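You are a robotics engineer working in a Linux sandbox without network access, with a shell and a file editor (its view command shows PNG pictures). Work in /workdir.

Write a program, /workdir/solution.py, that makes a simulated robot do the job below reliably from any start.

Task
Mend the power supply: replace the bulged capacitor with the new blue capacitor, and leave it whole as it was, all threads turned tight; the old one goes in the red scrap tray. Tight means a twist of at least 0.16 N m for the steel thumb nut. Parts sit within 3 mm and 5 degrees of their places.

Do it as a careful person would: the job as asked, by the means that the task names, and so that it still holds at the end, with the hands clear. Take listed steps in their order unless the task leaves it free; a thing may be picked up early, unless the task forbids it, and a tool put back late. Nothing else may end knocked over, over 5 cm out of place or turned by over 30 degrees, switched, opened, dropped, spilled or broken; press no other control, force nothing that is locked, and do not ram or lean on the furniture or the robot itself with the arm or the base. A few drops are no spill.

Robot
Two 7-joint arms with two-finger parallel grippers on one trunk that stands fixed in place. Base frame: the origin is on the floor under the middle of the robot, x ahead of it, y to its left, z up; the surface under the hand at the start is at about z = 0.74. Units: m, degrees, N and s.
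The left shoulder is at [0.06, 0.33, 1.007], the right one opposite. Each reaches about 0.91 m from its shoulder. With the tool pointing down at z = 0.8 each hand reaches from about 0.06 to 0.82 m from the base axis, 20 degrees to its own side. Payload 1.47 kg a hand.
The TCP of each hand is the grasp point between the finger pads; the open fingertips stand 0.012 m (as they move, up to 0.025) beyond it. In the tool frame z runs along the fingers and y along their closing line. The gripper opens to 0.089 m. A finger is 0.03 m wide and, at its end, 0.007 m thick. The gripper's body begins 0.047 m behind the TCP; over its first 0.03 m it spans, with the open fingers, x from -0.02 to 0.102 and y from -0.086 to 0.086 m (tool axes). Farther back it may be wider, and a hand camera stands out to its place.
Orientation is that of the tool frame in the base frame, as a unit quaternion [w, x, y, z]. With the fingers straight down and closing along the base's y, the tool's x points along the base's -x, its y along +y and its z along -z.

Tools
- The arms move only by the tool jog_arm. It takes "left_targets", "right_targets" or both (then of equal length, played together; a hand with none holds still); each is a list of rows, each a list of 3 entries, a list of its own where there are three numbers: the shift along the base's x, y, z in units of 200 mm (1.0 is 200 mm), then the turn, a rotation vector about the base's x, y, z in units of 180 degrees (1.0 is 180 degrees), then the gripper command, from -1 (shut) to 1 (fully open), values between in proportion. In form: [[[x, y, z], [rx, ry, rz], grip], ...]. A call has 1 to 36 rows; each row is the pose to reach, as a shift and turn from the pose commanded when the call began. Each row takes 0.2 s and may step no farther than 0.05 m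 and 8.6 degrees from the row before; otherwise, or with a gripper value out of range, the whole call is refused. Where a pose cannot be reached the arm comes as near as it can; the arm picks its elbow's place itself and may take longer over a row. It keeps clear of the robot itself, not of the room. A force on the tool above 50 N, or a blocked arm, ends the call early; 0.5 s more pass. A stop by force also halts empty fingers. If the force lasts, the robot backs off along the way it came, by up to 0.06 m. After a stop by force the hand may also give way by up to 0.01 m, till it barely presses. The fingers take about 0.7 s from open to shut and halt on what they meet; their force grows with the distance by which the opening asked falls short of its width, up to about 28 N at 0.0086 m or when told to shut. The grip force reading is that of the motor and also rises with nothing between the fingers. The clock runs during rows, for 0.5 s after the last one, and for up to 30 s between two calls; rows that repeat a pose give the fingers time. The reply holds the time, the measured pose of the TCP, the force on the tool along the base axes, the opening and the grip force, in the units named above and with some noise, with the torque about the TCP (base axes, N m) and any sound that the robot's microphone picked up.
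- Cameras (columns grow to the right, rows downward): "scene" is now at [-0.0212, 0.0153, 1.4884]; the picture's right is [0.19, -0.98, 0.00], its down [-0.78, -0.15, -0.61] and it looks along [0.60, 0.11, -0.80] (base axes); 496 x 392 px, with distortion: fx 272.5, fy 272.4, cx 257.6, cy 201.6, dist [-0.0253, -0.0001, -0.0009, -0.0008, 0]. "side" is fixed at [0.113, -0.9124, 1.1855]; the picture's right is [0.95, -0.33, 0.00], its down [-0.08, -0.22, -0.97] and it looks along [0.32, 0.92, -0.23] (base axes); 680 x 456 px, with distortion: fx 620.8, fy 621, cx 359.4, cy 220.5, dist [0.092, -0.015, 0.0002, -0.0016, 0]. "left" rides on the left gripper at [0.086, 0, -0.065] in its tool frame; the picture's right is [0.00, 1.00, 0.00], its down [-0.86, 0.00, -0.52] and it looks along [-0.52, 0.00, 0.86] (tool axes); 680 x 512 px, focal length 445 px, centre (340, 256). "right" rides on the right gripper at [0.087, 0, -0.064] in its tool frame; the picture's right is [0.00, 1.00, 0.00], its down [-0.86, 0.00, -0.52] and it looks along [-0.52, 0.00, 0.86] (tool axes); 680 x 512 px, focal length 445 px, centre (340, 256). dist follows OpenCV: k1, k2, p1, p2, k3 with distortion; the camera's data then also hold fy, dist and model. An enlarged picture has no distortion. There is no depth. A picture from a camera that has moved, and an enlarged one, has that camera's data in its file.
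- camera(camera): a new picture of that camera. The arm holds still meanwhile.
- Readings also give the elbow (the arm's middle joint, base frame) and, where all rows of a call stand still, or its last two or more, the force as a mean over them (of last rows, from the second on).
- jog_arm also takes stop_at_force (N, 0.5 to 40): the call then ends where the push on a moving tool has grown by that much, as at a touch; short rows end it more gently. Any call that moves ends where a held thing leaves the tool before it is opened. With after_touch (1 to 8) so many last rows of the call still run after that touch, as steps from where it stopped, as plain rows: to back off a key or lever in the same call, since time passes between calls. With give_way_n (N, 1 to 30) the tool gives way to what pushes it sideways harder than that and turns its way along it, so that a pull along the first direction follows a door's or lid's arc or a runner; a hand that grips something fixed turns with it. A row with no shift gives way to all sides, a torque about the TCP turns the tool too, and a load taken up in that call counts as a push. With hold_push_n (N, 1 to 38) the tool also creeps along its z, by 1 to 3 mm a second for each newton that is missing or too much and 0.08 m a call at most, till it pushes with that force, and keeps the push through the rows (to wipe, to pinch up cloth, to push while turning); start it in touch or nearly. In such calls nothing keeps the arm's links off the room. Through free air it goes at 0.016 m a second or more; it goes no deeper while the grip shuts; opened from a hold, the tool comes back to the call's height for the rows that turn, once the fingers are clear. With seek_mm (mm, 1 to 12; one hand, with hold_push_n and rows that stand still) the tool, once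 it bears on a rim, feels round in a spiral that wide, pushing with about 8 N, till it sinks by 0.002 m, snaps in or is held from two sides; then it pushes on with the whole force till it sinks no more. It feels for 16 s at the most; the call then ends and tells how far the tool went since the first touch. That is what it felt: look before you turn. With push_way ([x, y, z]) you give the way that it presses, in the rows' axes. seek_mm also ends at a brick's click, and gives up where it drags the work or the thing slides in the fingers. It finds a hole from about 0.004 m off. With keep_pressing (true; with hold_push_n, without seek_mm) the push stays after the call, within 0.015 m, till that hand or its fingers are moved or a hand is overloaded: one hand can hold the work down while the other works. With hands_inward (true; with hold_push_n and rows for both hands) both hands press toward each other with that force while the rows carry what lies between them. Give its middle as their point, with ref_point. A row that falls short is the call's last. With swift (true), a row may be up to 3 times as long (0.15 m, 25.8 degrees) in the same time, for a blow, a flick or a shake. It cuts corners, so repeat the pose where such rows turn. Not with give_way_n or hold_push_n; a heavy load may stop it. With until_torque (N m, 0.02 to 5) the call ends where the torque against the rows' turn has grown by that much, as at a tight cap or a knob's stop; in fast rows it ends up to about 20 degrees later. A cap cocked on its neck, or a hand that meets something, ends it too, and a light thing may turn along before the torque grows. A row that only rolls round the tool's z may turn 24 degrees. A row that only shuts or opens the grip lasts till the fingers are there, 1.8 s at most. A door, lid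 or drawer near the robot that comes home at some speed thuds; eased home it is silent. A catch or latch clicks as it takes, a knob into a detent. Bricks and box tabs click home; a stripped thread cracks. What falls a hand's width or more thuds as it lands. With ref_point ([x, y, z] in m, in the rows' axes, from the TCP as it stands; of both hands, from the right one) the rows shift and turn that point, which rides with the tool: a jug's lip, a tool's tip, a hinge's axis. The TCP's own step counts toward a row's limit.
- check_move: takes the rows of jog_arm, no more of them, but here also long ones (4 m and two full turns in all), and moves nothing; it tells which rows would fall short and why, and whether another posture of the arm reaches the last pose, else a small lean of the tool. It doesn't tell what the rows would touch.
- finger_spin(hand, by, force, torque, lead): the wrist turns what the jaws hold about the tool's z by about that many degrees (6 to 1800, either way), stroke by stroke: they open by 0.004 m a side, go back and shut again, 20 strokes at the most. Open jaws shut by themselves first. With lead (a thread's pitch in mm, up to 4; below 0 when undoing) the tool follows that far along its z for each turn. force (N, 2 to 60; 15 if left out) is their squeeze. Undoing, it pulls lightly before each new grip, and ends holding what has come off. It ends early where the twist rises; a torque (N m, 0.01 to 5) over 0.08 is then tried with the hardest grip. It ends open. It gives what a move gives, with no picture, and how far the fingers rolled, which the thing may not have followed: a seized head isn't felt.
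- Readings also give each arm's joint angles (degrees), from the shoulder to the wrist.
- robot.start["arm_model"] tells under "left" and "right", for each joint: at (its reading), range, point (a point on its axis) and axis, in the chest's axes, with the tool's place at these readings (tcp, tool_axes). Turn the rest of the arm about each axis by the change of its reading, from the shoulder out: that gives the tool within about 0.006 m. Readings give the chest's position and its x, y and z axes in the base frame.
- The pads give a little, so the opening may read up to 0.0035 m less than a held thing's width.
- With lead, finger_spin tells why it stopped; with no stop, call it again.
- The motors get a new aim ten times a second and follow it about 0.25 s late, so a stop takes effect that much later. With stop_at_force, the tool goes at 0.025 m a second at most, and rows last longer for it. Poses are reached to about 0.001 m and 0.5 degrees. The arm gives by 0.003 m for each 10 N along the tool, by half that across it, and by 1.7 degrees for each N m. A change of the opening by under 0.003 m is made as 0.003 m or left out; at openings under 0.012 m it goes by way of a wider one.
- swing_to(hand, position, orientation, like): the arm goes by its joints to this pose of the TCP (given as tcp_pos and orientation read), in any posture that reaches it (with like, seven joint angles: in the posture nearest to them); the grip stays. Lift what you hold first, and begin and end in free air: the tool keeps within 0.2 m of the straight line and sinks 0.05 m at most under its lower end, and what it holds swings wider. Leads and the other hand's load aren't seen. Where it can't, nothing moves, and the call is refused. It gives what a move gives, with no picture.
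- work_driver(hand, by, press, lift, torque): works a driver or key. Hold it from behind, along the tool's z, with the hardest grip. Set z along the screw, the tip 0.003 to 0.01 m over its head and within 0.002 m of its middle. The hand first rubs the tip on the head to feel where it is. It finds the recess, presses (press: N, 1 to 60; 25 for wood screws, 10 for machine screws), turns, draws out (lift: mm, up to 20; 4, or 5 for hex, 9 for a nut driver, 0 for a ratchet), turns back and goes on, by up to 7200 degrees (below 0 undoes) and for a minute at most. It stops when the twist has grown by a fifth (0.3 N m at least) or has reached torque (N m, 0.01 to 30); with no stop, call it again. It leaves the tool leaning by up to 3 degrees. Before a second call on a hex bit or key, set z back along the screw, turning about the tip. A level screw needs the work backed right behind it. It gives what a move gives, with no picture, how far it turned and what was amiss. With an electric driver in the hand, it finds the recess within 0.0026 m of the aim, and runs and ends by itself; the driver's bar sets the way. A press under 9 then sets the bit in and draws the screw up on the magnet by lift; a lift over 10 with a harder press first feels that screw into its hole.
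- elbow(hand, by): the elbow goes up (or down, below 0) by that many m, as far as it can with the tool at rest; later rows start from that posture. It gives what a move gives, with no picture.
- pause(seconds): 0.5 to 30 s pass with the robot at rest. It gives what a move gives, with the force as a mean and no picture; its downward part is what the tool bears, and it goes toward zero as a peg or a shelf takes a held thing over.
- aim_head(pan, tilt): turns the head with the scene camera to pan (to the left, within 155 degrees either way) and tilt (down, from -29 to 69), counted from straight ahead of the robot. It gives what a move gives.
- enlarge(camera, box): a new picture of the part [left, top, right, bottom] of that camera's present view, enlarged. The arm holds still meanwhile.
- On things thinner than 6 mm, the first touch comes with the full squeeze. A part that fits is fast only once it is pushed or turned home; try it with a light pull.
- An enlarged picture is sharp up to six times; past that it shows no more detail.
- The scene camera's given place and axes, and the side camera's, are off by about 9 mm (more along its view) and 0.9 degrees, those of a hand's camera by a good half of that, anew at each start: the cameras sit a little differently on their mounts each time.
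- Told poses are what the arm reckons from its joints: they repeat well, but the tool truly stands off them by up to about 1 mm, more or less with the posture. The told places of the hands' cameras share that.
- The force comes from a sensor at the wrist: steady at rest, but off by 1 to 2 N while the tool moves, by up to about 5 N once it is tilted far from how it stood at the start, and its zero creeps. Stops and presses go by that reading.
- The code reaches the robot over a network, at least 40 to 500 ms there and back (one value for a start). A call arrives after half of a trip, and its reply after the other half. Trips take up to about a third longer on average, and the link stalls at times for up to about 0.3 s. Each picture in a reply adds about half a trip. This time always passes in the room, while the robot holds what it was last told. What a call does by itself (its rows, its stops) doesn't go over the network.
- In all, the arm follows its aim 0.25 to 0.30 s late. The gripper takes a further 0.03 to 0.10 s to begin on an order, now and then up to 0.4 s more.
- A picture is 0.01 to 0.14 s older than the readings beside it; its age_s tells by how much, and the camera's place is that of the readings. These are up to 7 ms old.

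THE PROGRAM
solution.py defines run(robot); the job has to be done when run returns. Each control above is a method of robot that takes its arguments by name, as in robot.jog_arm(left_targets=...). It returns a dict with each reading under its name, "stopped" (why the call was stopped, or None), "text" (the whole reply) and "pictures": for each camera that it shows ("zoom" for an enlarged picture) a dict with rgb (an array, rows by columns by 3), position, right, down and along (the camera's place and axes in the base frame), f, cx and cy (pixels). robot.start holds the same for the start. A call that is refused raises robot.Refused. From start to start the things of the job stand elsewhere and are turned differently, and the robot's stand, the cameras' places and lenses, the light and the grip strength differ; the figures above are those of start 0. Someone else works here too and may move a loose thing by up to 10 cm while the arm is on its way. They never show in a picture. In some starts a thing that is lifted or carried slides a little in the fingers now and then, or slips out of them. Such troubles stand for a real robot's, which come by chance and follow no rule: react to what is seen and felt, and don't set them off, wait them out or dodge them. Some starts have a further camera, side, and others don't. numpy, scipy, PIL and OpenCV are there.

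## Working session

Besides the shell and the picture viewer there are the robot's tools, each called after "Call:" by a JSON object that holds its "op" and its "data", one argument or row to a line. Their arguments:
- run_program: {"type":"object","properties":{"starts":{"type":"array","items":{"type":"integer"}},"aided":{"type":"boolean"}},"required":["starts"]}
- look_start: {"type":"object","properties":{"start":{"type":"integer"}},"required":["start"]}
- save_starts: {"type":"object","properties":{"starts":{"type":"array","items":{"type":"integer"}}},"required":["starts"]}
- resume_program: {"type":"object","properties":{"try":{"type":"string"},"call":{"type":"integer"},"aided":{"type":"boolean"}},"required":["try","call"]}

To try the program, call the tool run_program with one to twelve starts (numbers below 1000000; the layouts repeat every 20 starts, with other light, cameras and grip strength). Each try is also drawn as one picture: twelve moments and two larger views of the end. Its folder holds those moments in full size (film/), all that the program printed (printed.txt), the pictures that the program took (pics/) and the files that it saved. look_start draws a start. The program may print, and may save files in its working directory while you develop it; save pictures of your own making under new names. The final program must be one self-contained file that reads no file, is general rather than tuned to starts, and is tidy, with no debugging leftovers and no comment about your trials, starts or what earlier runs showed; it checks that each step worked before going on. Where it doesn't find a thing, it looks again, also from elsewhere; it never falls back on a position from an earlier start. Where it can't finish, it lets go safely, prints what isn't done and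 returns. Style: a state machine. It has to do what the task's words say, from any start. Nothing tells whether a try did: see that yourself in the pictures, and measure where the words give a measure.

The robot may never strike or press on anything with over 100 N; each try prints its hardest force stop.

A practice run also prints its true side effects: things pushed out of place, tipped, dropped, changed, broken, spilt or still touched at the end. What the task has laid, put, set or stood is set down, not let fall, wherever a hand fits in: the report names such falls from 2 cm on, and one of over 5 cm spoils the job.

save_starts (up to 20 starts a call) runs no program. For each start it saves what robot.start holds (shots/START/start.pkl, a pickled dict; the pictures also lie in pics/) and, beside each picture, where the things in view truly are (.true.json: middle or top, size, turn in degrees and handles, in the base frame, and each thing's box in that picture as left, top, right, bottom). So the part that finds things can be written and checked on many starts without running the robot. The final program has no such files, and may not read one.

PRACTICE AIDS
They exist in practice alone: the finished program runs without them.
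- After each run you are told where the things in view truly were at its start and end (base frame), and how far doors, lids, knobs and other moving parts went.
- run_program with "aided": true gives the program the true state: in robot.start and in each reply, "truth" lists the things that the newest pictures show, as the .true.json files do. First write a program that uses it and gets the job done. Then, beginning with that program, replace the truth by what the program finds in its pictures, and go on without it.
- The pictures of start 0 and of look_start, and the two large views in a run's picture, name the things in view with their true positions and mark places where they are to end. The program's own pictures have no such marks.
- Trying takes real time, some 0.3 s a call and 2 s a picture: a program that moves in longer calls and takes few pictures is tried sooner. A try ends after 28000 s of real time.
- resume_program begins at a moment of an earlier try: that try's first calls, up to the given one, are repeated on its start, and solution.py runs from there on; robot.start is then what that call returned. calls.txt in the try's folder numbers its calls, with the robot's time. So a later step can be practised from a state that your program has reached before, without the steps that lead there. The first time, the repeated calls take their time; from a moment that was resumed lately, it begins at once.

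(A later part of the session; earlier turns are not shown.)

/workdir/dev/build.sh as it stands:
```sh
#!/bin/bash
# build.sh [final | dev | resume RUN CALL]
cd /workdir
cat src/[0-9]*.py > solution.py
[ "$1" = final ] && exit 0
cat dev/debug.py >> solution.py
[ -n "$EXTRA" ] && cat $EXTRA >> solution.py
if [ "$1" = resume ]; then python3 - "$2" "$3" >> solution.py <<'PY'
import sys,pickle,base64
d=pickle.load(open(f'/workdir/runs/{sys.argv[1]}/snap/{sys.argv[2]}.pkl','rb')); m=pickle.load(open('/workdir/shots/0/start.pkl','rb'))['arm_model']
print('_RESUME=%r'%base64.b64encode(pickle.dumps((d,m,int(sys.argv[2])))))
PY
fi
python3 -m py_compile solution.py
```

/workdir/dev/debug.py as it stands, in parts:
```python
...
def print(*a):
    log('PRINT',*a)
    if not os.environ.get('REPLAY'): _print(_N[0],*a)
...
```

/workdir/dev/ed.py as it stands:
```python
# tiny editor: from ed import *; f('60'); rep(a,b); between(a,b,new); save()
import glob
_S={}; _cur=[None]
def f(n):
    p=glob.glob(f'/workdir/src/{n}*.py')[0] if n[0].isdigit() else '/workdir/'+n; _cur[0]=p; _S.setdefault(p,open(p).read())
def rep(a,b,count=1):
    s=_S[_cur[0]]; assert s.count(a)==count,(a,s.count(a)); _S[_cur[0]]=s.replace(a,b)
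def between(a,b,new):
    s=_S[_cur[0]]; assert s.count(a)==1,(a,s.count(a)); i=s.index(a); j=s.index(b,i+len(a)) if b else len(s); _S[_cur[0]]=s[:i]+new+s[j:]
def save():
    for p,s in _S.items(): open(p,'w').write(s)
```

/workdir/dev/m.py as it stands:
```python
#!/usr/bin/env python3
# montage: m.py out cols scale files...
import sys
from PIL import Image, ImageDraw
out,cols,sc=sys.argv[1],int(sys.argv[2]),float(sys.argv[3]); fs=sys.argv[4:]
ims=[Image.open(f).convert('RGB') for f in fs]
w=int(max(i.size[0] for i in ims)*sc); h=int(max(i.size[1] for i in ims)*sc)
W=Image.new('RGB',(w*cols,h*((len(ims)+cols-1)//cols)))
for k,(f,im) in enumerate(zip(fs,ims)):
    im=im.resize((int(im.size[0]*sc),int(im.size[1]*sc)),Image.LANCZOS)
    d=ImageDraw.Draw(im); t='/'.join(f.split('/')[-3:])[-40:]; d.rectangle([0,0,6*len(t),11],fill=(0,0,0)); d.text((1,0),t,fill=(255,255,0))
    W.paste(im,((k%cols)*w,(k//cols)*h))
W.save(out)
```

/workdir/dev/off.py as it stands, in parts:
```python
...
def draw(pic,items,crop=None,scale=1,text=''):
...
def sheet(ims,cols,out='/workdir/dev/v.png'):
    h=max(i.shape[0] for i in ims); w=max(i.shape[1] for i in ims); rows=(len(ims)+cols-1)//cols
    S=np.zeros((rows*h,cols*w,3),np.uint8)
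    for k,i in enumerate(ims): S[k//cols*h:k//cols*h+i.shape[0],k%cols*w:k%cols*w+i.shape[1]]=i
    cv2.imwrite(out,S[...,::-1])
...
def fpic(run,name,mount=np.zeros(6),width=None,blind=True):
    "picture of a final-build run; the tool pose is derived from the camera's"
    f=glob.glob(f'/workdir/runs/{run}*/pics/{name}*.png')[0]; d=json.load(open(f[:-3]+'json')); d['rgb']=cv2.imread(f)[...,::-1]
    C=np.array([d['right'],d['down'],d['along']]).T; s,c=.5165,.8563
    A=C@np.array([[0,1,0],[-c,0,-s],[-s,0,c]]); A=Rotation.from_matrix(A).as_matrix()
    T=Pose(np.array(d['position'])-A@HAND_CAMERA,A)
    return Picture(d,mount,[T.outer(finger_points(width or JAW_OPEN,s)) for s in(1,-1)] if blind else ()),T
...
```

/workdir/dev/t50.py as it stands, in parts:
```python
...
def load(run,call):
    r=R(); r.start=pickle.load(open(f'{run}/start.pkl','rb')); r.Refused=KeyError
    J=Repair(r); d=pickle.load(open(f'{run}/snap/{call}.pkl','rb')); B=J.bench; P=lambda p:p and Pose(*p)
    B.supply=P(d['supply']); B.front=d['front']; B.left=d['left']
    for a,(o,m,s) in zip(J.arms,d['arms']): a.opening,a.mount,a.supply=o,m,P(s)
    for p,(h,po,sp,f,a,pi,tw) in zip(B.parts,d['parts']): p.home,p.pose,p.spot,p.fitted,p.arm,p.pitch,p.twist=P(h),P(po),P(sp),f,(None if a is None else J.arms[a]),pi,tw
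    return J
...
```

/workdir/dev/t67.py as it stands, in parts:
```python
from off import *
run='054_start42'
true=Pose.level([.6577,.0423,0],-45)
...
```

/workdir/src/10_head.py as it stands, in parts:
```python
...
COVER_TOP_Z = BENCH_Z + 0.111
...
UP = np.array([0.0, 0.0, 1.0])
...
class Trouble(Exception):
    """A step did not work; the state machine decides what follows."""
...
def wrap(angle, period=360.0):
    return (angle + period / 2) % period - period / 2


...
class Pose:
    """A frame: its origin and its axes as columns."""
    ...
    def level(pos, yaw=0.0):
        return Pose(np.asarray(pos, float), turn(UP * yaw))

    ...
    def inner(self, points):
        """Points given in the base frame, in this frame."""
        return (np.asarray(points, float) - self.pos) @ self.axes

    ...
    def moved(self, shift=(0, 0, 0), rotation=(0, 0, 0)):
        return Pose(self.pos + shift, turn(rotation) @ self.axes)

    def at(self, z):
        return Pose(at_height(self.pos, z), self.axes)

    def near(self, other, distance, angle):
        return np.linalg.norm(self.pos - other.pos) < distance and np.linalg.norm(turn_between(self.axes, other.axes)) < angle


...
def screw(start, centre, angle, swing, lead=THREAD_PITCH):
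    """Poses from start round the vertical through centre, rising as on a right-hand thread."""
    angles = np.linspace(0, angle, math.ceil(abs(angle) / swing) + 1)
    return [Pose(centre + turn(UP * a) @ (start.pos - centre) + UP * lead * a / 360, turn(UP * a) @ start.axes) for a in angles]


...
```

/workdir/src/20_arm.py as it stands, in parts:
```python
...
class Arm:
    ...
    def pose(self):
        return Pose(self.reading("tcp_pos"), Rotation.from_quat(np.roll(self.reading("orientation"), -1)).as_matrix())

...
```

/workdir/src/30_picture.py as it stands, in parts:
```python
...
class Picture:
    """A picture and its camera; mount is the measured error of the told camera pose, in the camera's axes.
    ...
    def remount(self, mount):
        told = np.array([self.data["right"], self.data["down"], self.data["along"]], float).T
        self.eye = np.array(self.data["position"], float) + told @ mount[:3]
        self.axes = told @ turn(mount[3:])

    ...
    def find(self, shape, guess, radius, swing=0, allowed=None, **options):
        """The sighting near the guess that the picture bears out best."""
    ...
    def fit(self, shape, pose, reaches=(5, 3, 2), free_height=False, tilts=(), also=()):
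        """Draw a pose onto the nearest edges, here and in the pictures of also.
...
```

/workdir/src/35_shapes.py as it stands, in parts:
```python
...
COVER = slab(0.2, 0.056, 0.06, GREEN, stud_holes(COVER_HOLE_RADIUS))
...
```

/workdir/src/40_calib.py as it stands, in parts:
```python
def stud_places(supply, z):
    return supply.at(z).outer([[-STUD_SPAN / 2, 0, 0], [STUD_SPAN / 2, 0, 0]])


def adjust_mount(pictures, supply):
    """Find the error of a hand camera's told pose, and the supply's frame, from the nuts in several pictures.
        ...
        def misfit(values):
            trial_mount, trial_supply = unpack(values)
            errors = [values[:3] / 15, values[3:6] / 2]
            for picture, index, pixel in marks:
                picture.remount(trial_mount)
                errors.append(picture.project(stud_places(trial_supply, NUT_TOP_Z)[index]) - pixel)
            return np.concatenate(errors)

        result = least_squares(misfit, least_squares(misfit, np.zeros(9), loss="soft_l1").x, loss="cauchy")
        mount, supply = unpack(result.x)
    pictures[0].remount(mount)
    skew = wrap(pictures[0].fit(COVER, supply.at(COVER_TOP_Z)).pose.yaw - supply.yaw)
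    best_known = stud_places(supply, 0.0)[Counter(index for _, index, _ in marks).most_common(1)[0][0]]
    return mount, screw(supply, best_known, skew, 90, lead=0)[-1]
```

View /workdir/dev/v.png

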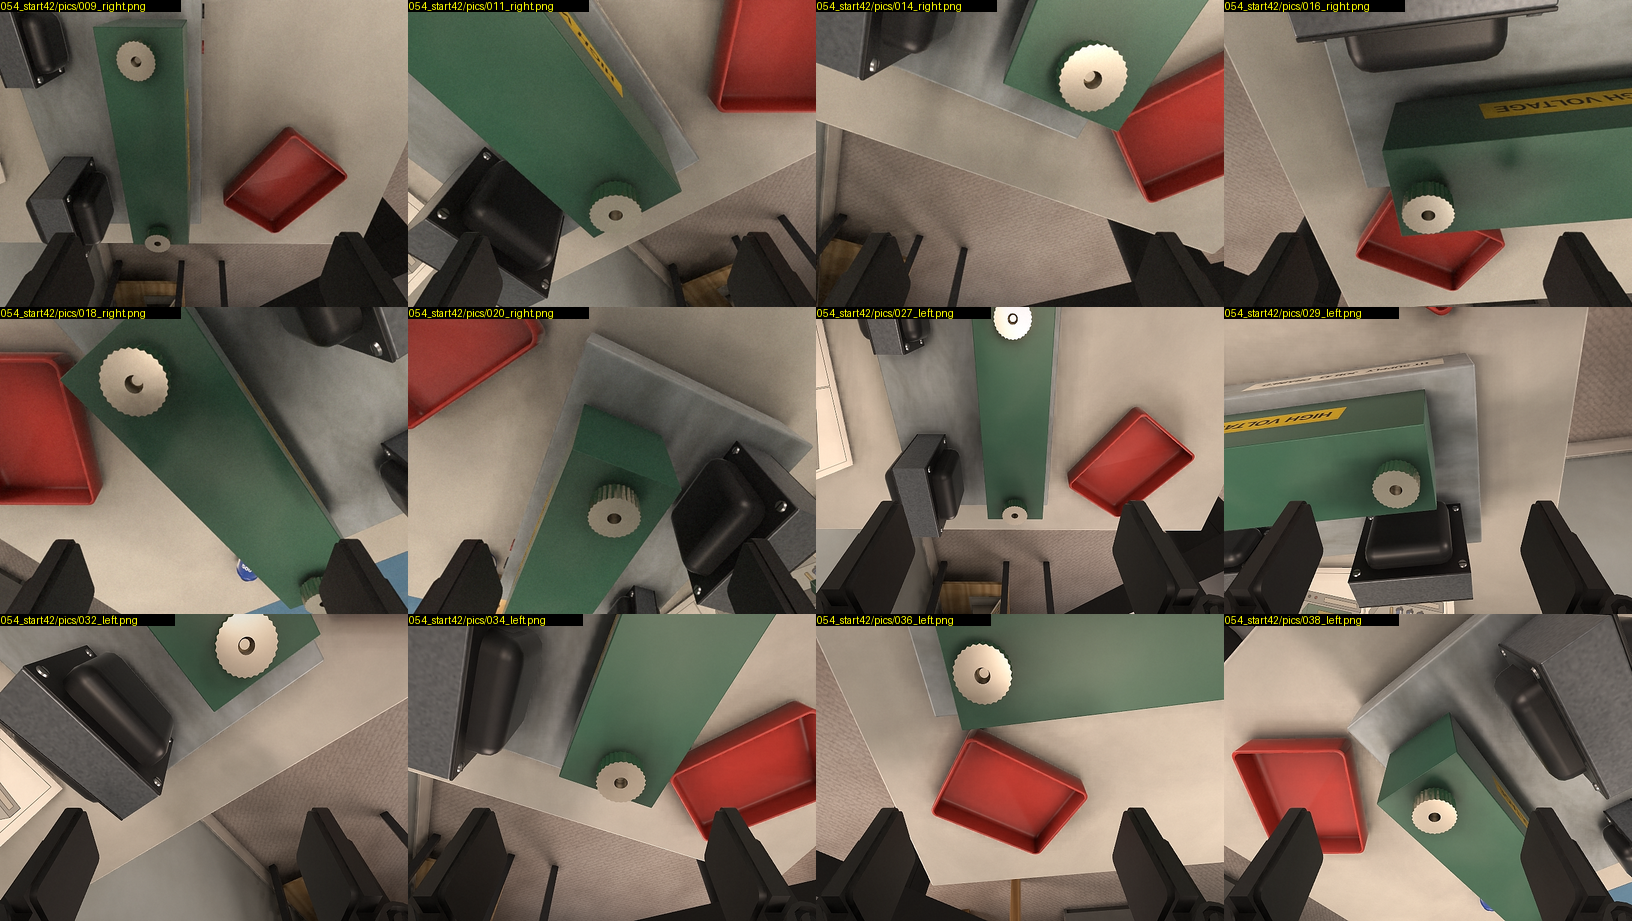

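```bash
cd /workdir/dev && cat > t68.py <<'E'
from off import *
run='054_start42'
names=[os.path.basename(f)[:-4] for f in sorted(glob.glob(f'/workdir/runs/{run}*/pics/*_left.png'))][1:7]
P=[fpic(run,n)[0] for n in names]
ims=[]
rng=np.random.default_rng(0)
for k in range(10):
    s0=Pose.level([.658,.0446,0],-44.78)
    if k: s0=s0.moved([*rng.normal(0,.0005,2),0],UP*rng.normal(0,.2))
    for p in P: p.remount(np.zeros(6))
    c=P[0].find(COVER,s0.at(COVER_TOP_Z),0.06,8,reaches=(24,12,6,4),free_height=True)
    if k<2: ims.append(draw(P[0],[(COVER,c.pose)],text='rough'))
    m,s=adjust_mount(P,c.pose.at(0.0))
    P[0].remount(m); f=P[0].fit(COVER,s.at(COVER_TOP_Z))
    if k<2: ims.append(draw(P[0],[(COVER,s.at(COVER_TOP_Z))],text='end'))
    print(k,c.pose.pos,'%.2f m%.2f'%(c.pose.yaw,c.merit),'->',m,s.pos,'%.2f'%s.yaw,'fit sup %.2f'%f.support)
sheet(ims,2)
E
python3 t68.py
```

```text
0 [0.6503 0.0527 0.8434] -45.04 m0.82 -> [ 0.0019  0.0065 -0.0052  0.1417  0.428   0.4574] [0.6565 0.0413 0.    ] -45.19 fit sup 0.73
1 [0.6503 0.0527 0.8434] -45.04 m0.82 -> [ 0.0019  0.0065 -0.0052  0.1408  0.4275  0.4588] [0.6599 0.0449 0.    ] -41.69 fit sup 0.27
2 [0.6503 0.0527 0.8434] -45.04 m0.82 -> [ 0.0019  0.0065 -0.0052  0.141   0.428   0.4589] [0.6565 0.0413 0.    ] -45.20 fit sup 0.73
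3 [0.6503 0.0527 0.8434] -45.04 m0.82 -> [ 0.0019  0.0065 -0.0052  0.1412  0.4283  0.4602] [0.6565 0.0413 0.    ] -45.19 fit sup 0.73
4 [0.6503 0.0527 0.8434] -45.04 m0.82 -> [ 0.0019  0.0065 -0.0052  0.1412  0.4282  0.4578] [0.6565 0.0413 0.    ] -45.19 fit sup 0.73
5 [0.6503 0.0527 0.8434] -45.04 m0.82 -> [ 0.0019  0.0065 -0.0052  0.1409  0.4282  0.4583] [0.6597 0.0447 0.    ] -41.92 fit sup 0.27
6 [0.6503 0.0527 0.8434] -45.04 m0.82 -> [ 0.0019  0.0065 -0.0052  0.1405  0.4284  0.4593] [0.6588 0.0437 0.    ] -42.89 fit sup 0.73
7 [0.6503 0.0527 0.8434] -45.04 m0.82 -> [ 0.0019  0.0065 -0.0052  0.1406  0.4275  0.4573] [0.6565 0.0413 0.    ] -45.19 fit sup 0.73
8 [0.6503 0.0527 0.8434] -45.04 m0.82 -> [ 0.0019  0.0065 -0.0052  0.1402  0.4279  0.4566] [0.6565 0.0413 0.    ] -45.19 fit sup 0.73
9 [0.6503 0.0527 0.8434] -45.04 m0.82 -> [ 0.0019  0.0065 -0.0052  0.1408  0.4273  0.4578] [0.6595 0.0444 0.    ] -42.15 fit sup 0.26
```

```bash
cd /workdir && PYTHONPATH=dev python3 - <<'E'
from ed import *
f('40')
rep('errors = [values[:3] / 15, values[3:6] / 2]','errors = [values[:3] / 15, values[3:6] / 2, values[8:] / 2]')
rep('''    skew = wrap(pictures[0].fit(COVER, supply.at(COVER_TOP_Z)).pose.yaw - supply.yaw)
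    best_known = stud_places(supply, 0.0)[Counter(index for _, index, _ in marks).most_common(1)[0][0]]
    return mount, screw(supply, best_known, skew, 90, lead=0)[-1]
''','''    cover = pictures[0].find(COVER, supply.at(COVER_TOP_Z), 0.006, 3)
    if cover.support < 0.45 or not cover.pose.near(supply.at(COVER_TOP_Z), 0.004, 2):
        raise Trouble("the cover and the nuts do not agree")
    best_known = stud_places(supply, 0.0)[Counter(index for _, index, _ in marks).most_common(1)[0][0]]
    return mount, screw(supply, best_known, wrap(cover.pose.yaw - supply.yaw), 90, lead=0)[-1]
''')
save()
E
cd dev; ls ../runs | tail -70 | tr '\n' ' '; ls ../shots/2 ../shots/2/pics; python3 -c "
import json;print(json.load(open('/workdir/shots/2/pics/000_scene.true.json')))" | cut -c1-600
```

```text
021_start7 021_start9 022_start0 022_start2 023_start0 024_start0 025_start0 026_start0 027_start2 028_start2 029_start0 030_start0 031_start0 032_start10 032_start11 032_start12 032_start13 032_start6 032_start8 032_start9 033_start6 033_start9 034_start14 034_start15 034_start16 034_start17 034_start18 034_start19 034_start2 034_start6 035_start15 036_start20 036_start21 036_start23 037_start15 038_start15 039_start15 040_start15 041_start15 042_start15 043_start22 043_start24 043_start25 043_start26 043_start27 043_start28 044_start25 045_start28 046_start28 047_start28 048_start28 049_start28 050_start28 051_start29 051_start30 051_start31 051_start32 051_start33 051_start34 052_start33 053_start35 053_start36 053_start37 053_start38 053_start39 054_start40 054_start41 054_start42 054_start43 054_start44 ../shots/2:
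pics
start.pkl

../shots/2/pics:
000_left.json
000_left.png
000_left.true.json
000_right.json
000_right.png
000_right.true.json
000_scene.json
000_scene.png
000_scene.true.json
000_side.json
000_side.png
000_side.true.json
{'time_s': 0.0, 'things': [{'name': 'green capacitor cover', 'centre': [0.658, 0.042, 0.821], 'size': [0.2, 0.056, 0.06], 'yaw': -45.0, 'tilt': 0, 'foot_top_z': [0.791, 0.851], 'box': [214, 156, 267, 205]}, {'name': 'blue capacitor', 'centre': [0.713, -0.123, 0.753], 'size': [0.027, 0.027, 0.054], 'yaw': -180.0, 'tilt': 90, 'foot_top_z': [0.737, 0.769], 'box': [278, 177, 293, 185]}, {'name': 'steel thumb nut', 'centre': [0.6, 0.1, 0.858], 'size': [0.024, 0.024, 0.014], 'yaw': -45.0, 'tilt': 0, 'foot_top_z': [0.851, 0.865], 'box': [219, 180, 227, 188]}, {'name': 'steel thumb nut', 'centre': [0.
```

```bash
cd /workdir/dev && cat > t69.py <<'E'
from off import *
import multiprocessing as mp
def one(run):
    n=int(run.split('start')[1])%20
    t=[x for x in json.load(open(f'/workdir/shots/{n}/pics/000_scene.true.json'))['things'] if 'cover' in x['name']]
    if not t: return run+' no truth'
    true=Pose.level([*t[0]['centre'][:2],0],t[0]['yaw']); out=run
    for side in('right','left'):
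        names=[os.path.basename(f)[:-4] for f in sorted(glob.glob(f'/workdir/runs/{run}/pics/*_{side}.png'))][1:7]
        P=[fpic(run,n)[0] for n in names]
        c=P[0].find(COVER,true.at(COVER_TOP_Z).moved([.002,.002,0],UP*.4),0.06,8,reaches=(24,12,6,4),free_height=True)
        try:
            m,s=adjust_mount(P,c.pose.at(0.0)); P[0].remount(m); f=P[0].fit(COVER,s.at(COVER_TOP_Z))
            out+=' | %s rough %+.2f  d=%5.1f %5.1f yaw %+.2f sup %.2f'%(side[0],wrap(c.pose.yaw-true.yaw),*(true.inner(s.pos)[:2]*1000),wrap(s.yaw-true.yaw),f.support)
        except Trouble as e: out+=f' | {side} {e}'
    return out
runs=[os.path.basename(r) for g in('032','034','036','043','051','053','054') for r in sorted(glob.glob(f'/workdir/runs/{g}_*'))]
cv2.setNumThreads(1)
with mp.Pool(2) as p:
    for o in p.imap(one,runs): print(o,flush=True)
E
time OMP_NUM_THREADS=1 python3 t69.py
```

```text
032_start10 | r rough +0.21  d= -0.2   0.6 yaw +0.06 sup 0.72 | l rough -0.53  d=  0.3  -0.4 yaw +0.15 sup 0.75
032_start11 | r rough -0.32  d= -0.8  -0.3 yaw +0.06 sup 0.74 | l rough -0.61  d=  0.5   0.1 yaw -0.08 sup 0.70
032_start12 | r rough -0.22  d=  0.3   0.1 yaw -0.09 sup 0.71 | l rough +0.44  d= -0.7  -0.7 yaw +0.03 sup 0.71
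032_start13 | r rough -0.39  d=  1.4  -1.0 yaw -0.05 sup 0.76 | l rough -0.11  d= -1.9   1.1 yaw +0.04 sup 0.84
032_start6 | r rough +0.08  d= -0.5  -0.4 yaw -0.16 sup 0.77 | l rough +0.00  d= -1.4   0.1 yaw +0.14 sup 0.75
032_start8 | r rough +0.14  d= -0.0  -0.1 yaw -0.02 sup 0.79 | l rough -0.17  d= -1.0   1.0 yaw +0.11 sup 0.76
032_start9 | r rough -0.17  d=  0.4  -0.5 yaw +0.03 sup 0.80 | l rough -0.03  d= -0.1   0.5 yaw -0.06 sup 0.77
034_start14 | r rough +0.21  d= -0.8   0.9 yaw -0.12 sup 0.69 | l rough -0.13  d=  1.1  -0.4 yaw +0.07 sup 0.85
034_start15 | r rough -0.35  d= -1.1  -0.2 yaw +0.07 sup 0.85 | l rough +0.24  d=  0.4   0.3 yaw +0.06 sup 0.80
034_start16 | r rough -0.12  d= -1.3   0.0 yaw +0.20 sup 0.89 | l rough -0.24  d=  0.5  -0.8 yaw +0.10 sup 0.70
034_start17 | r rough +0.05  d= -0.5  -0.8 yaw +0.07 sup 0.75 | l rough +0.18  d= -0.1   0.8 yaw +0.15 sup 0.81
034_start18 | r rough -0.19  d= -0.7   1.2 yaw -0.05 sup 0.67 | l rough -0.22  d=  0.4  -0.4 yaw +0.09 sup 0.76
034_start19 | r rough +0.07  d= -0.4  -0.9 yaw +0.10 sup 0.85 | l rough -0.52  d= -0.4   1.1 yaw -0.04 sup 0.76
034_start2 | r rough -0.49  d=  0.9  -0.5 yaw -0.10 sup 0.73 | l rough +0.29  d= -1.5  -0.1 yaw +0.08 sup 0.72
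034_start6 | r rough +0.05  d= -0.4  -0.5 yaw -0.18 sup 0.88 | l rough +0.05  d= -1.2   0.2 yaw +0.14 sup 0.82
036_start20 | r rough -0.62  d= -1.2  -1.3 yaw +0.22 sup 0.72 | l rough +0.03  d=  0.5   0.5 yaw -0.08 sup 0.85
036_start21 | r rough +0.03  d=  0.6   0.0 yaw +0.00 sup 0.85 | l rough +0.34  d= -1.0  -0.2 yaw -0.11 sup 0.82
036_start23 | r rough +0.35  d=  0.5  -0.1 yaw +0.06 sup 0.63 | l rough -0.11  d= -1.3  -0.1 yaw -0.06 sup 0.85
043_start22 | r rough -0.27  d= -1.2  -0.7 yaw -0.04 sup 0.76 | l rough -0.30  d= -1.3   1.2 yaw +0.08 sup 0.68
043_start24 | r rough -0.08  d= -0.1  -0.2 yaw -0.00 sup 0.68 | l rough -0.15  d= -0.8   1.3 yaw +0.12 sup 0.84
043_start25 | r rough +0.51  d= -0.1  -0.9 yaw -0.06 sup 0.70 | l rough -0.26  d= -1.2   0.1 yaw -0.02 sup 0.72
043_start26 | r rough +0.59  d=  0.1  -0.6 yaw -0.06 sup 0.72 | l rough +0.19  d= -1.9   0.4 yaw +0.32 sup 0.79
043_start27 | r rough +0.36  d=  1.2  -0.6 yaw -0.09 sup 0.85 | l rough -0.36  d= -0.5   0.4 yaw -0.02 sup 0.78
043_start28 | r rough -0.24  d=  0.6   1.2 yaw -0.21 sup 0.65 | l rough +0.41  d=  1.4  -1.4 yaw -0.09 sup 0.79
051_start29 | r rough +0.06  d= -0.8   1.0 yaw -0.11 sup 0.88 | l rough +0.09  d=  0.5   0.6 yaw -0.08 sup 0.76
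051_start30 | r rough -0.69  d=  0.1   0.9 yaw -0.02 sup 0.76 | l rough -0.11  d=  0.9  -0.2 yaw -0.05 sup 0.79
051_start31 | r rough -0.31  d=  0.3  -0.7 yaw +0.10 sup 0.76 | l rough +0.15  d= -0.9   0.4 yaw -0.01 sup 0.70
051_start32 | r rough +0.37  d=  0.4  -0.5 yaw +0.04 sup 0.72 | l rough +0.01  d= -1.5   0.1 yaw +0.11 sup 0.69
051_start33 | r rough -0.07  d=  0.7  -1.1 yaw +0.06 sup 0.87 | l rough -0.18  d=  0.4   1.0 yaw +0.03 sup 0.69
051_start34 | r rough -0.55  d= -1.2  -0.2 yaw +0.13 sup 0.71 | l rough +0.07  d=  0.5   0.1 yaw +0.06 sup 0.82
053_start35 | r rough +0.59  d= -1.5  -0.3 yaw +0.10 sup 0.90 | l rough +0.43  d=  0.7   0.3 yaw -0.02 sup 0.77
053_start36 | r rough +0.14  d= -0.8  -1.6 yaw +0.00 sup 0.86 | l rough +0.25  d=  0.9   0.4 yaw -0.10 sup 0.86
053_start37 | r rough -0.21  d=  0.8   0.8 yaw -0.32 sup 0.60 | left the cover and the nuts do not agree
053_start38 | r rough -0.70  d=  0.8  -1.3 yaw -0.13 sup 0.85 | l rough +0.10  d= -0.7   0.7 yaw +0.03 sup 0.75
053_start39 | r rough -0.13  d= -0.0  -1.1 yaw +0.15 sup 0.79 | l rough +0.36  d= -0.3   0.7 yaw +0.17 sup 0.64
054_start40 | r rough +0.05  d=  1.0   0.8 yaw -0.06 sup 0.74 | l rough +0.28  d=  0.0  -0.7 yaw +0.01 sup 0.75
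054_start41 | r rough +0.06  d= -1.0  -0.4 yaw +0.07 sup 0.81 | l rough -0.04  d=  1.0  -0.7 yaw +0.08 sup 0.69
054_start42 | r rough +0.05  d= -1.9   1.9 yaw +0.22 sup 0.79 | l rough -0.04  d= -0.6  -1.6 yaw -0.19 sup 0.73
054_start43 | r rough -0.03  d= -0.3  -0.1 yaw +0.03 sup 0.83 | l rough +0.46  d= -0.2   1.2 yaw +0.22 sup 0.83
054_start44 | r rough +0.09  d= -0.5   0.4 yaw -0.02 sup 0.88 | l rough +0.07  d= -0.3   0.8 yaw +0.16 sup 0.80
real	1m29.906s
user	2m56.263s
sys	0m1.200s
```

```bash
cd /workdir/dev && cat > t70.py <<'E'
from off import *
import off
run='053_start37'
t=[x for x in json.load(open(f'/workdir/shots/17/pics/000_scene.true.json'))['things'] if 'cover' in x['name']]
true=Pose.level([*t[0]['centre'][:2],0],t[0]['yaw'])
names=[os.path.basename(f)[:-4] for f in sorted(glob.glob(f'/workdir/runs/{run}/pics/*_left.png'))][1:7]
P=[fpic(run,n)[0] for n in names]
c=P[0].find(COVER,true.at(COVER_TOP_Z).moved([.002,.002,0],UP*.4),0.06,8,reaches=(24,12,6,4),free_height=True)
print(c.pose.pos,c.pose.yaw,c.support)
ims=[draw(P[0],[(COVER,c.pose)],text='rough')]
orig=Picture.find
def spy(self,shape,guess,*a,**k):
    r=orig(self,shape,guess,*a,**k)
    if shape is COVER:
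        print('guess',true.inner(guess.pos),guess.yaw,'res',true.inner(r.pose.pos),r.pose.yaw,r.support,r.seen)
        f=self.fit(COVER,guess); print('plain fit',true.inner(f.pose.pos),f.pose.yaw,f.support)
        ims.append(draw(self,[(COVER,guess)],text='guess')); ims.append(draw(self,[(COVER,r.pose)],text='found')); ims.append(draw(self,[(COVER,f.pose)],text='plain'))
    return r
Picture.find=spy
try: adjust_mount(P,c.pose.at(0.))
except Trouble as e: print(e)
sheet(ims,2)
E
python3 t70.py
```

```text
[0.4918 0.1631 0.8536] -89.76676064276862 0.533410500374714
guess [-0.0002 -0.0009  0.851 ] -89.86805626708687 res [-0.0042 -0.0008  0.851 ] -89.93250142981937 0.5080848750783203 1.0
plain fit [ 0.0001 -0.0008  0.851 ] -89.93057101332624 0.8141605027598702
the cover and the nuts do not agree
```

View /workdir/dev/v.png

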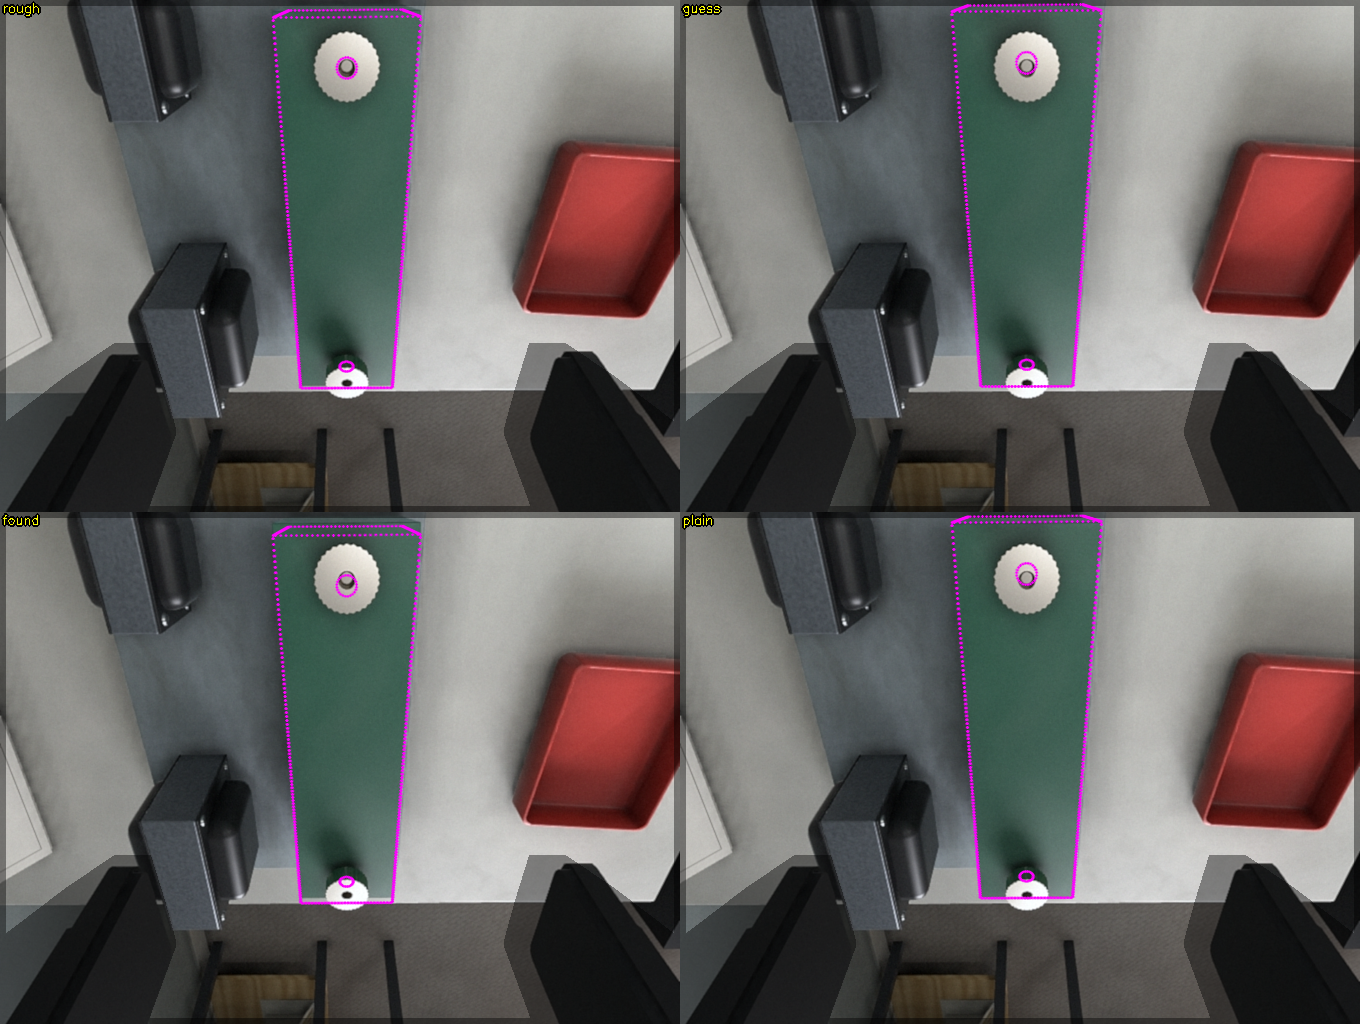

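```bash
cd /workdir && PYTHONPATH=dev python3 - <<'E'
from ed import *
f('40')
rep('''    cover = pictures[0].find(COVER, supply.at(COVER_TOP_Z), 0.006, 3)
    if cover.support < 0.45 or not cover.pose.near(supply.at(COVER_TOP_Z), 0.004, 2):
''','''    guess = supply.at(COVER_TOP_Z)
    cover = max(pictures[0].fit(COVER, guess), pictures[0].find(COVER, guess, 0.006, 3), key=lambda seen: seen.support)
    if cover.support < 0.45 or not cover.pose.near(guess, 0.006, 2):
''')
save()
E
cd dev; OMP_NUM_THREADS=1 python3 t69.py | awk '{print $1,$9,$10,$11,$12,$13,$20,$21,$22,$23,$24}' | tail -12; python3 t68.py | cut -c40-; sed -n 470,520p ../src/60_job.py
```

```text
051_start33 yaw +0.06 sup 0.87 | yaw +0.03 sup 0.69 
051_start34 yaw +0.13 sup 0.71 | yaw +0.06 sup 0.82 
053_start35 yaw +0.10 sup 0.90 | yaw -0.03 sup 0.77 
053_start36 yaw +0.00 sup 0.86 | yaw -0.10 sup 0.86 
053_start37 yaw -0.32 sup 0.60 | yaw +0.07 sup 0.81 
053_start38 yaw -0.13 sup 0.85 | yaw +0.03 sup 0.75 
053_start39 yaw +0.15 sup 0.79 | yaw +0.17 sup 0.64 
054_start40 yaw -0.06 sup 0.73 | yaw +0.01 sup 0.75 
054_start41 yaw +0.07 sup 0.81 | yaw +0.08 sup 0.69 
054_start42 yaw +0.22 sup 0.79 | yaw -0.19 sup 0.73 
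054_start43 yaw +0.03 sup 0.83 | yaw +0.22 sup 0.83 
054_start44 yaw -0.02 sup 0.88 | yaw +0.16 sup 0.80 
> [ 0.0019  0.0065 -0.0052  0.1418  0.4277  0.4573] [0.6565 0.0413 0.    ] -45.19 fit sup 0.73
> [ 0.0019  0.0065 -0.0052  0.1408  0.4275  0.4586] [0.6565 0.0413 0.    ] -45.19 fit sup 0.73
> [ 0.0019  0.0065 -0.0052  0.1403  0.4284  0.4586] [0.6565 0.0413 0.    ] -45.19 fit sup 0.73
> [ 0.0019  0.0065 -0.0052  0.1413  0.4273  0.4592] [0.6565 0.0413 0.    ] -45.19 fit sup 0.73
> [ 0.0019  0.0065 -0.0052  0.1412  0.4283  0.4577] [0.6565 0.0413 0.    ] -45.19 fit sup 0.73
> [ 0.0019  0.0065 -0.0052  0.1409  0.4282  0.4583] [0.6565 0.0413 0.    ] -45.19 fit sup 0.73
> [ 0.0019  0.0065 -0.0052  0.1402  0.4287  0.4594] [0.6565 0.0413 0.    ] -45.19 fit sup 0.73
> [ 0.0019  0.0065 -0.0052  0.1408  0.4275  0.4573] [0.6565 0.0413 0.    ] -45.19 fit sup 0.73
> [ 0.0019  0.0065 -0.0052  0.1403  0.4278  0.4563] [0.6565 0.0413 0.    ] -45.19 fit sup 0.73
> [ 0.0019  0.0065 -0.0052  0.1408  0.4269  0.4568] [0.6565 0.0413 0.    ] -45.19 fit sup 0.73
            if looks and arm is self.arm and arm.pose.near(hover, 0.015, 12) and abs(opening - arm.opening) < 0.002:
                break
            self.use(arm)
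            self.travel(hover, opening)
            picture = arm.look()
            if not self.locate(picture, part, trust=0.1 * max(looks - 1, 0)):
                return State.SEARCH
            self.keep_track(picture, 0.0)
            if part is bench.new and not part.lies(part.pose) and not (striped and striped.near(part.pose, 0.005, 5)):
                striped = part.pose = self.facing_stripe(picture, part.pose)
        else:
            raise Trouble(f"the {part.name} does not keep its place")
        self.close_on(part.pose, grip, by_touch=part.tilt(part.pose) != UPRIGHT or part.height < 0.01)
        arm.rise(0.02, 0.007)
        part.in_the_way, part.hemmed_in_by = False, ()
        if part is bench.old:
            return State.SCRAP_OLD
        if useful and part.toppled:
            return State.TIP_OVER
        if not useful or part.tilt(part.pose) != UPRIGHT or not (part is bench.new or bench.new.fitted):
            return State.PARK
        return State.PLUG_IN if part is bench.new else State.START_NUT if part.shape is NUT else State.PUT_ON

    def make_room(self):
        """No hand can get at the part: have a neighbour moved away if that helps, else the part dragged out."""
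        neighbour = None if self.part.in_the_way else self.bench.hindrance(self.part)
        if neighbour is None:
            return State.DRAG_OUT
        neighbour.in_the_way = True
        self.part.hemmed_in_by += (neighbour,)
        return State.PLAN

    def drag_out(self):
        """Slide a part that no hand can get at into the open, with the shut fingertips pressed on its top."""
        part = self.part
        if not self.locate(self.look_at(part.pose.pos, max(BENCH_Z + 0.2, part.pose.pos[2] + 0.1), afresh=True), part):
            return State.SEARCH
        choice = self.bench.best_drag(part)
        if choice is None:
            raise Trouble(f"no hand can get at the {part.name}")
        arm, tool, shift = choice
        self.use(arm)
        self.travel(tool.moved(UP * HOVER), 0.0)
        if not arm.feel(tool.moved(-UP * 0.01), gentle=0.025) or arm.pose.pos[2] > tool.pos[2] + 0.015:
            raise Trouble(f"the fingertips did not find the top of the {part.name}")
        arm.follow([arm.aim] * 4 + line(arm.aim, arm.aim.pos + shift * (1 + part.lies(part.pose)), 0.004),
                   hold_push_n=4, push_way=(-UP).tolist())
        arm.rise(0.03, 0.01)
        part.lose(part.pose.moved(shift))
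        return State.SEARCH
```

```bash
cd /workdir && awk 'length>130 {print FILENAME": "FNR}' src/*.py; dev/build.sh final; python3 -m py_compile solution.py; cp solution.py dev/build_055.py
```

```text
(no output)
```

Call:
{"op": "run_program", "data": {
  "starts": [45,46,47,48,49]
}}

```text
start 45: the program ran to its end; ended at 743 s after 317 calls; force stops 0; side effects: none; picture: runs/055_start45/film.png
truly, at the start (base frame, m): green capacitor cover middle [0.595, 0.065, 0.821], turned -90.0 degrees; blue capacitor middle [0.483, 0.077, 0.753], turned 73.0 degrees; steel thumb nut middle [0.595, 0.147, 0.858], turned -90.0 degrees; steel thumb nut middle [0.595, -0.017, 0.858], turned -90.0 degrees; red scrap tray top [0.414, 0.197, 0.744], turned -96.0 degrees; red scrap tray middle [0.414, 0.197, 0.754], turned -96.0 degrees; power supply chassis middle [0.64, 0.065, 0.8], turned -90.0 degrees; small plywood block middle [0.6, -0.14, 0.749], turned -90.0 degrees
truly, at the end (base frame, m): green capacitor cover middle [0.595, 0.065, 0.821], turned -90.0 degrees; blue capacitor middle [0.595, 0.065, 0.81], turned -90.0 degrees; steel thumb nut middle [0.594, 0.147, 0.858], turned 65.0 degrees; steel thumb nut middle [0.595, -0.017, 0.858], turned 71.0 degrees; bulged capacitor middle [0.415, 0.196, 0.771], turned -80.0 degrees; red scrap tray top [0.414, 0.197, 0.744], turned -96.0 degrees; red scrap tray middle [0.414, 0.197, 0.754], turned -96.0 degrees
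The supply is mended: left thumb nut 0.22 N m, right thumb nut 0.24 N m

start 46: the program ran to its end; ended at 804 s after 326 calls; force stops 0; side effects: none; picture: runs/055_start46/film.png
truly, at the start (base frame, m): green capacitor cover middle [0.545, 0.115, 0.821], turned -90.0 degrees; blue capacitor middle [0.445, -0.04, 0.753], turned 13.0 degrees; steel thumb nut middle [0.545, 0.197, 0.858], turned -90.0 degrees; steel thumb nut middle [0.545, 0.033, 0.858], turned -90.0 degrees; red scrap tray top [0.335, 0.153, 0.744], turned -107.0 degrees; small plywood block middle [0.55, -0.09, 0.749], turned -90.0 degrees; power supply chassis middle [0.59, 0.115, 0.8], turned -90.0 degrees; red scrap tray middle [0.335, 0.153, 0.754], turned -107.0 degrees
truly, at the end (base frame, m): green capacitor cover middle [0.545, 0.115, 0.821], turned -90.0 degrees; blue capacitor middle [0.545, 0.115, 0.81], turned -89.0 degrees; steel thumb nut middle [0.545, 0.197, 0.858], turned -43.0 degrees; steel thumb nut middle [0.545, 0.033, 0.858], turned -128.0 degrees; bulged capacitor middle [0.336, 0.153, 0.771], turned -100.0 degrees; red scrap tray top [0.335, 0.153, 0.744], turned -107.0 degrees; red scrap tray middle [0.335, 0.153, 0.754], turned -107.0 degrees
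The supply is mended: left thumb nut 0.22 N m, right thumb nut 0.23 N m

start 47: the program ran to its end; ended at 850 s after 321 calls; force stops 0; side effects: none; picture: runs/055_start47/film.png
truly, at the start (base frame, m): green capacitor cover middle [0.495, 0.015, 0.821], turned -90.0 degrees; blue capacitor middle [0.356, 0.001, 0.753], turned 73.0 degrees; steel thumb nut middle [0.495, 0.097, 0.858], turned -90.0 degrees; steel thumb nut middle [0.495, -0.067, 0.858], turned -90.0 degrees; red scrap tray top [0.326, 0.146, 0.744], turned -100.0 degrees; red scrap tray middle [0.326, 0.146, 0.754], turned -100.0 degrees; power supply chassis middle [0.54, 0.015, 0.8], turned -90.0 degrees; small plywood block middle [0.5, -0.19, 0.749], turned -90.0 degrees
truly, at the end (base frame, m): green capacitor cover middle [0.495, 0.014, 0.821], turned -90.0 degrees; blue capacitor middle [0.495, 0.015, 0.81], turned -90.0 degrees; steel thumb nut middle [0.495, 0.097, 0.858], turned 50.0 degrees; steel thumb nut middle [0.495, -0.067, 0.858], turned -109.0 degrees; bulged capacitor middle [0.329, 0.145, 0.771], turned -90.0 degrees; red scrap tray top [0.326, 0.146, 0.744], turned -100.0 degrees; red scrap tray middle [0.326, 0.146, 0.754], turned -100.0 degrees; small plywood block middle [0.5, -0.19, 0.749], turned -90.0 degrees
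The supply is mended: left thumb nut 0.27 N m, right thumb nut 0.23 N m

start 48: the program ran to its end; ended at 889 s after 373 calls; force stops 0; side effects: none; picture: runs/055_start48/film.png
truly, at the start (base frame, m): green capacitor cover middle [0.545, 0.015, 0.821], turned -90.0 degrees; blue capacitor middle [0.422, -0.114, 0.753], turned 116.0 degrees; steel thumb nut middle [0.545, 0.097, 0.858], turned -90.0 degrees; steel thumb nut middle [0.545, -0.067, 0.858], turned -90.0 degrees; red scrap tray top [0.373, 0.102, 0.744], turned -104.0 degrees; small plywood block middle [0.55, -0.19, 0.749], turned -90.0 degrees; power supply chassis middle [0.59, 0.015, 0.8], turned -90.0 degrees; red scrap tray middle [0.373, 0.102, 0.754], turned -104.0 degrees
truly, at the end (base frame, m): green capacitor cover middle [0.545, 0.016, 0.821], turned -90.0 degrees; blue capacitor middle [0.545, 0.015, 0.81], turned -89.0 degrees; steel thumb nut middle [0.545, 0.097, 0.858], turned 48.0 degrees; steel thumb nut middle [0.545, -0.067, 0.858], turned 101.0 degrees; bulged capacitor middle [0.375, 0.101, 0.771], turned -96.0 degrees; red scrap tray top [0.373, 0.102, 0.744], turned -104.0 degrees
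put_on: the load left the left hand
fetch: the right jaws stand at 0 mm, not at 24
fetch: the load left the left hand
The supply is mended: left thumb nut 0.27 N m, right thumb nut 0.23 N m

start 49: the program ran to its end; ended at 888 s after 323 calls; force stops 0; side effects: none; picture: runs/055_start49/film.png
truly, at the start (base frame, m): green capacitor cover middle [0.545, -0.035, 0.821], turned -90.0 degrees; blue capacitor middle [0.475, -0.081, 0.753], turned -73.0 degrees; steel thumb nut middle [0.545, 0.047, 0.858], turned -90.0 degrees; steel thumb nut middle [0.545, -0.117, 0.858], turned -90.0 degrees; red scrap tray top [0.384, -0.031, 0.744], turned -87.0 degrees; small plywood block middle [0.55, -0.24, 0.749], turned -90.0 degrees; red scrap tray middle [0.384, -0.031, 0.754], turned -87.0 degrees; power supply chassis middle [0.59, -0.035, 0.8], turned -90.0 degrees
truly, at the end (base frame, m): green capacitor cover middle [0.544, -0.034, 0.821], turned -90.0 degrees; blue capacitor middle [0.545, -0.035, 0.81], turned -90.0 degrees; steel thumb nut middle [0.545, 0.047, 0.858], turned 135.0 degrees; steel thumb nut middle [0.545, -0.117, 0.858], turned 12.0 degrees; bulged capacitor middle [0.383, -0.03, 0.771], turned -80.0 degrees; red scrap tray top [0.384, -0.031, 0.744], turned -87.0 degrees; small plywood block middle [0.55, -0.24, 0.749], turned -90.0 degrees
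The supply is mended: left thumb nut 0.24 N m, right thumb nut 0.25 N m
```

View /workdir/runs/055_start48/film.png

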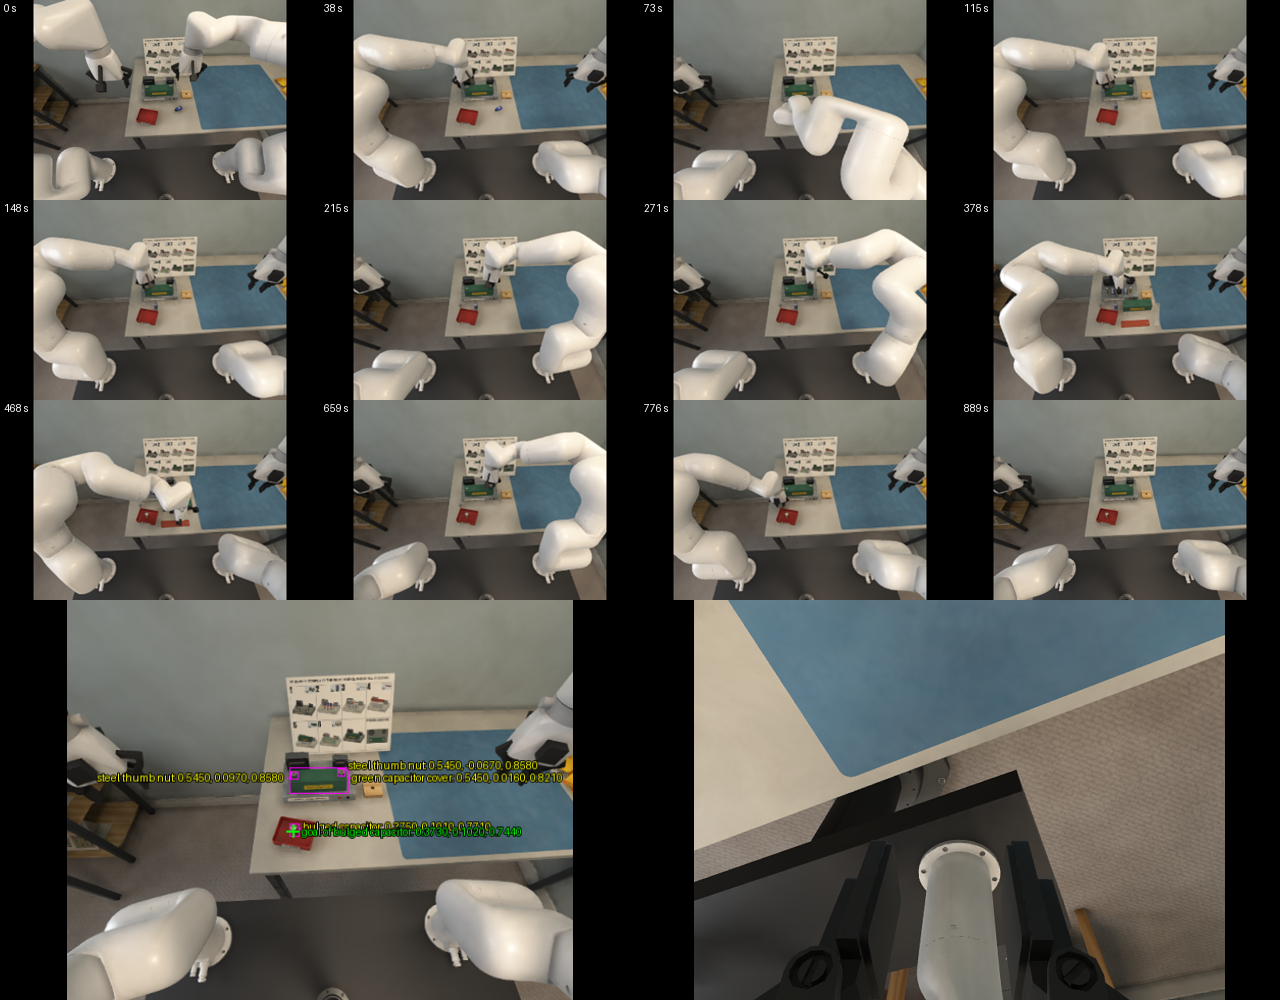

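```bash
cd /workdir && cp solution.py dev/fallback_055.py; P=runs/055_start48/pics; L=$(ls $P/*.png | tail -36); python3 dev/m.py dev/v.png 6 0.4 $L
```

```text
(no output)
```

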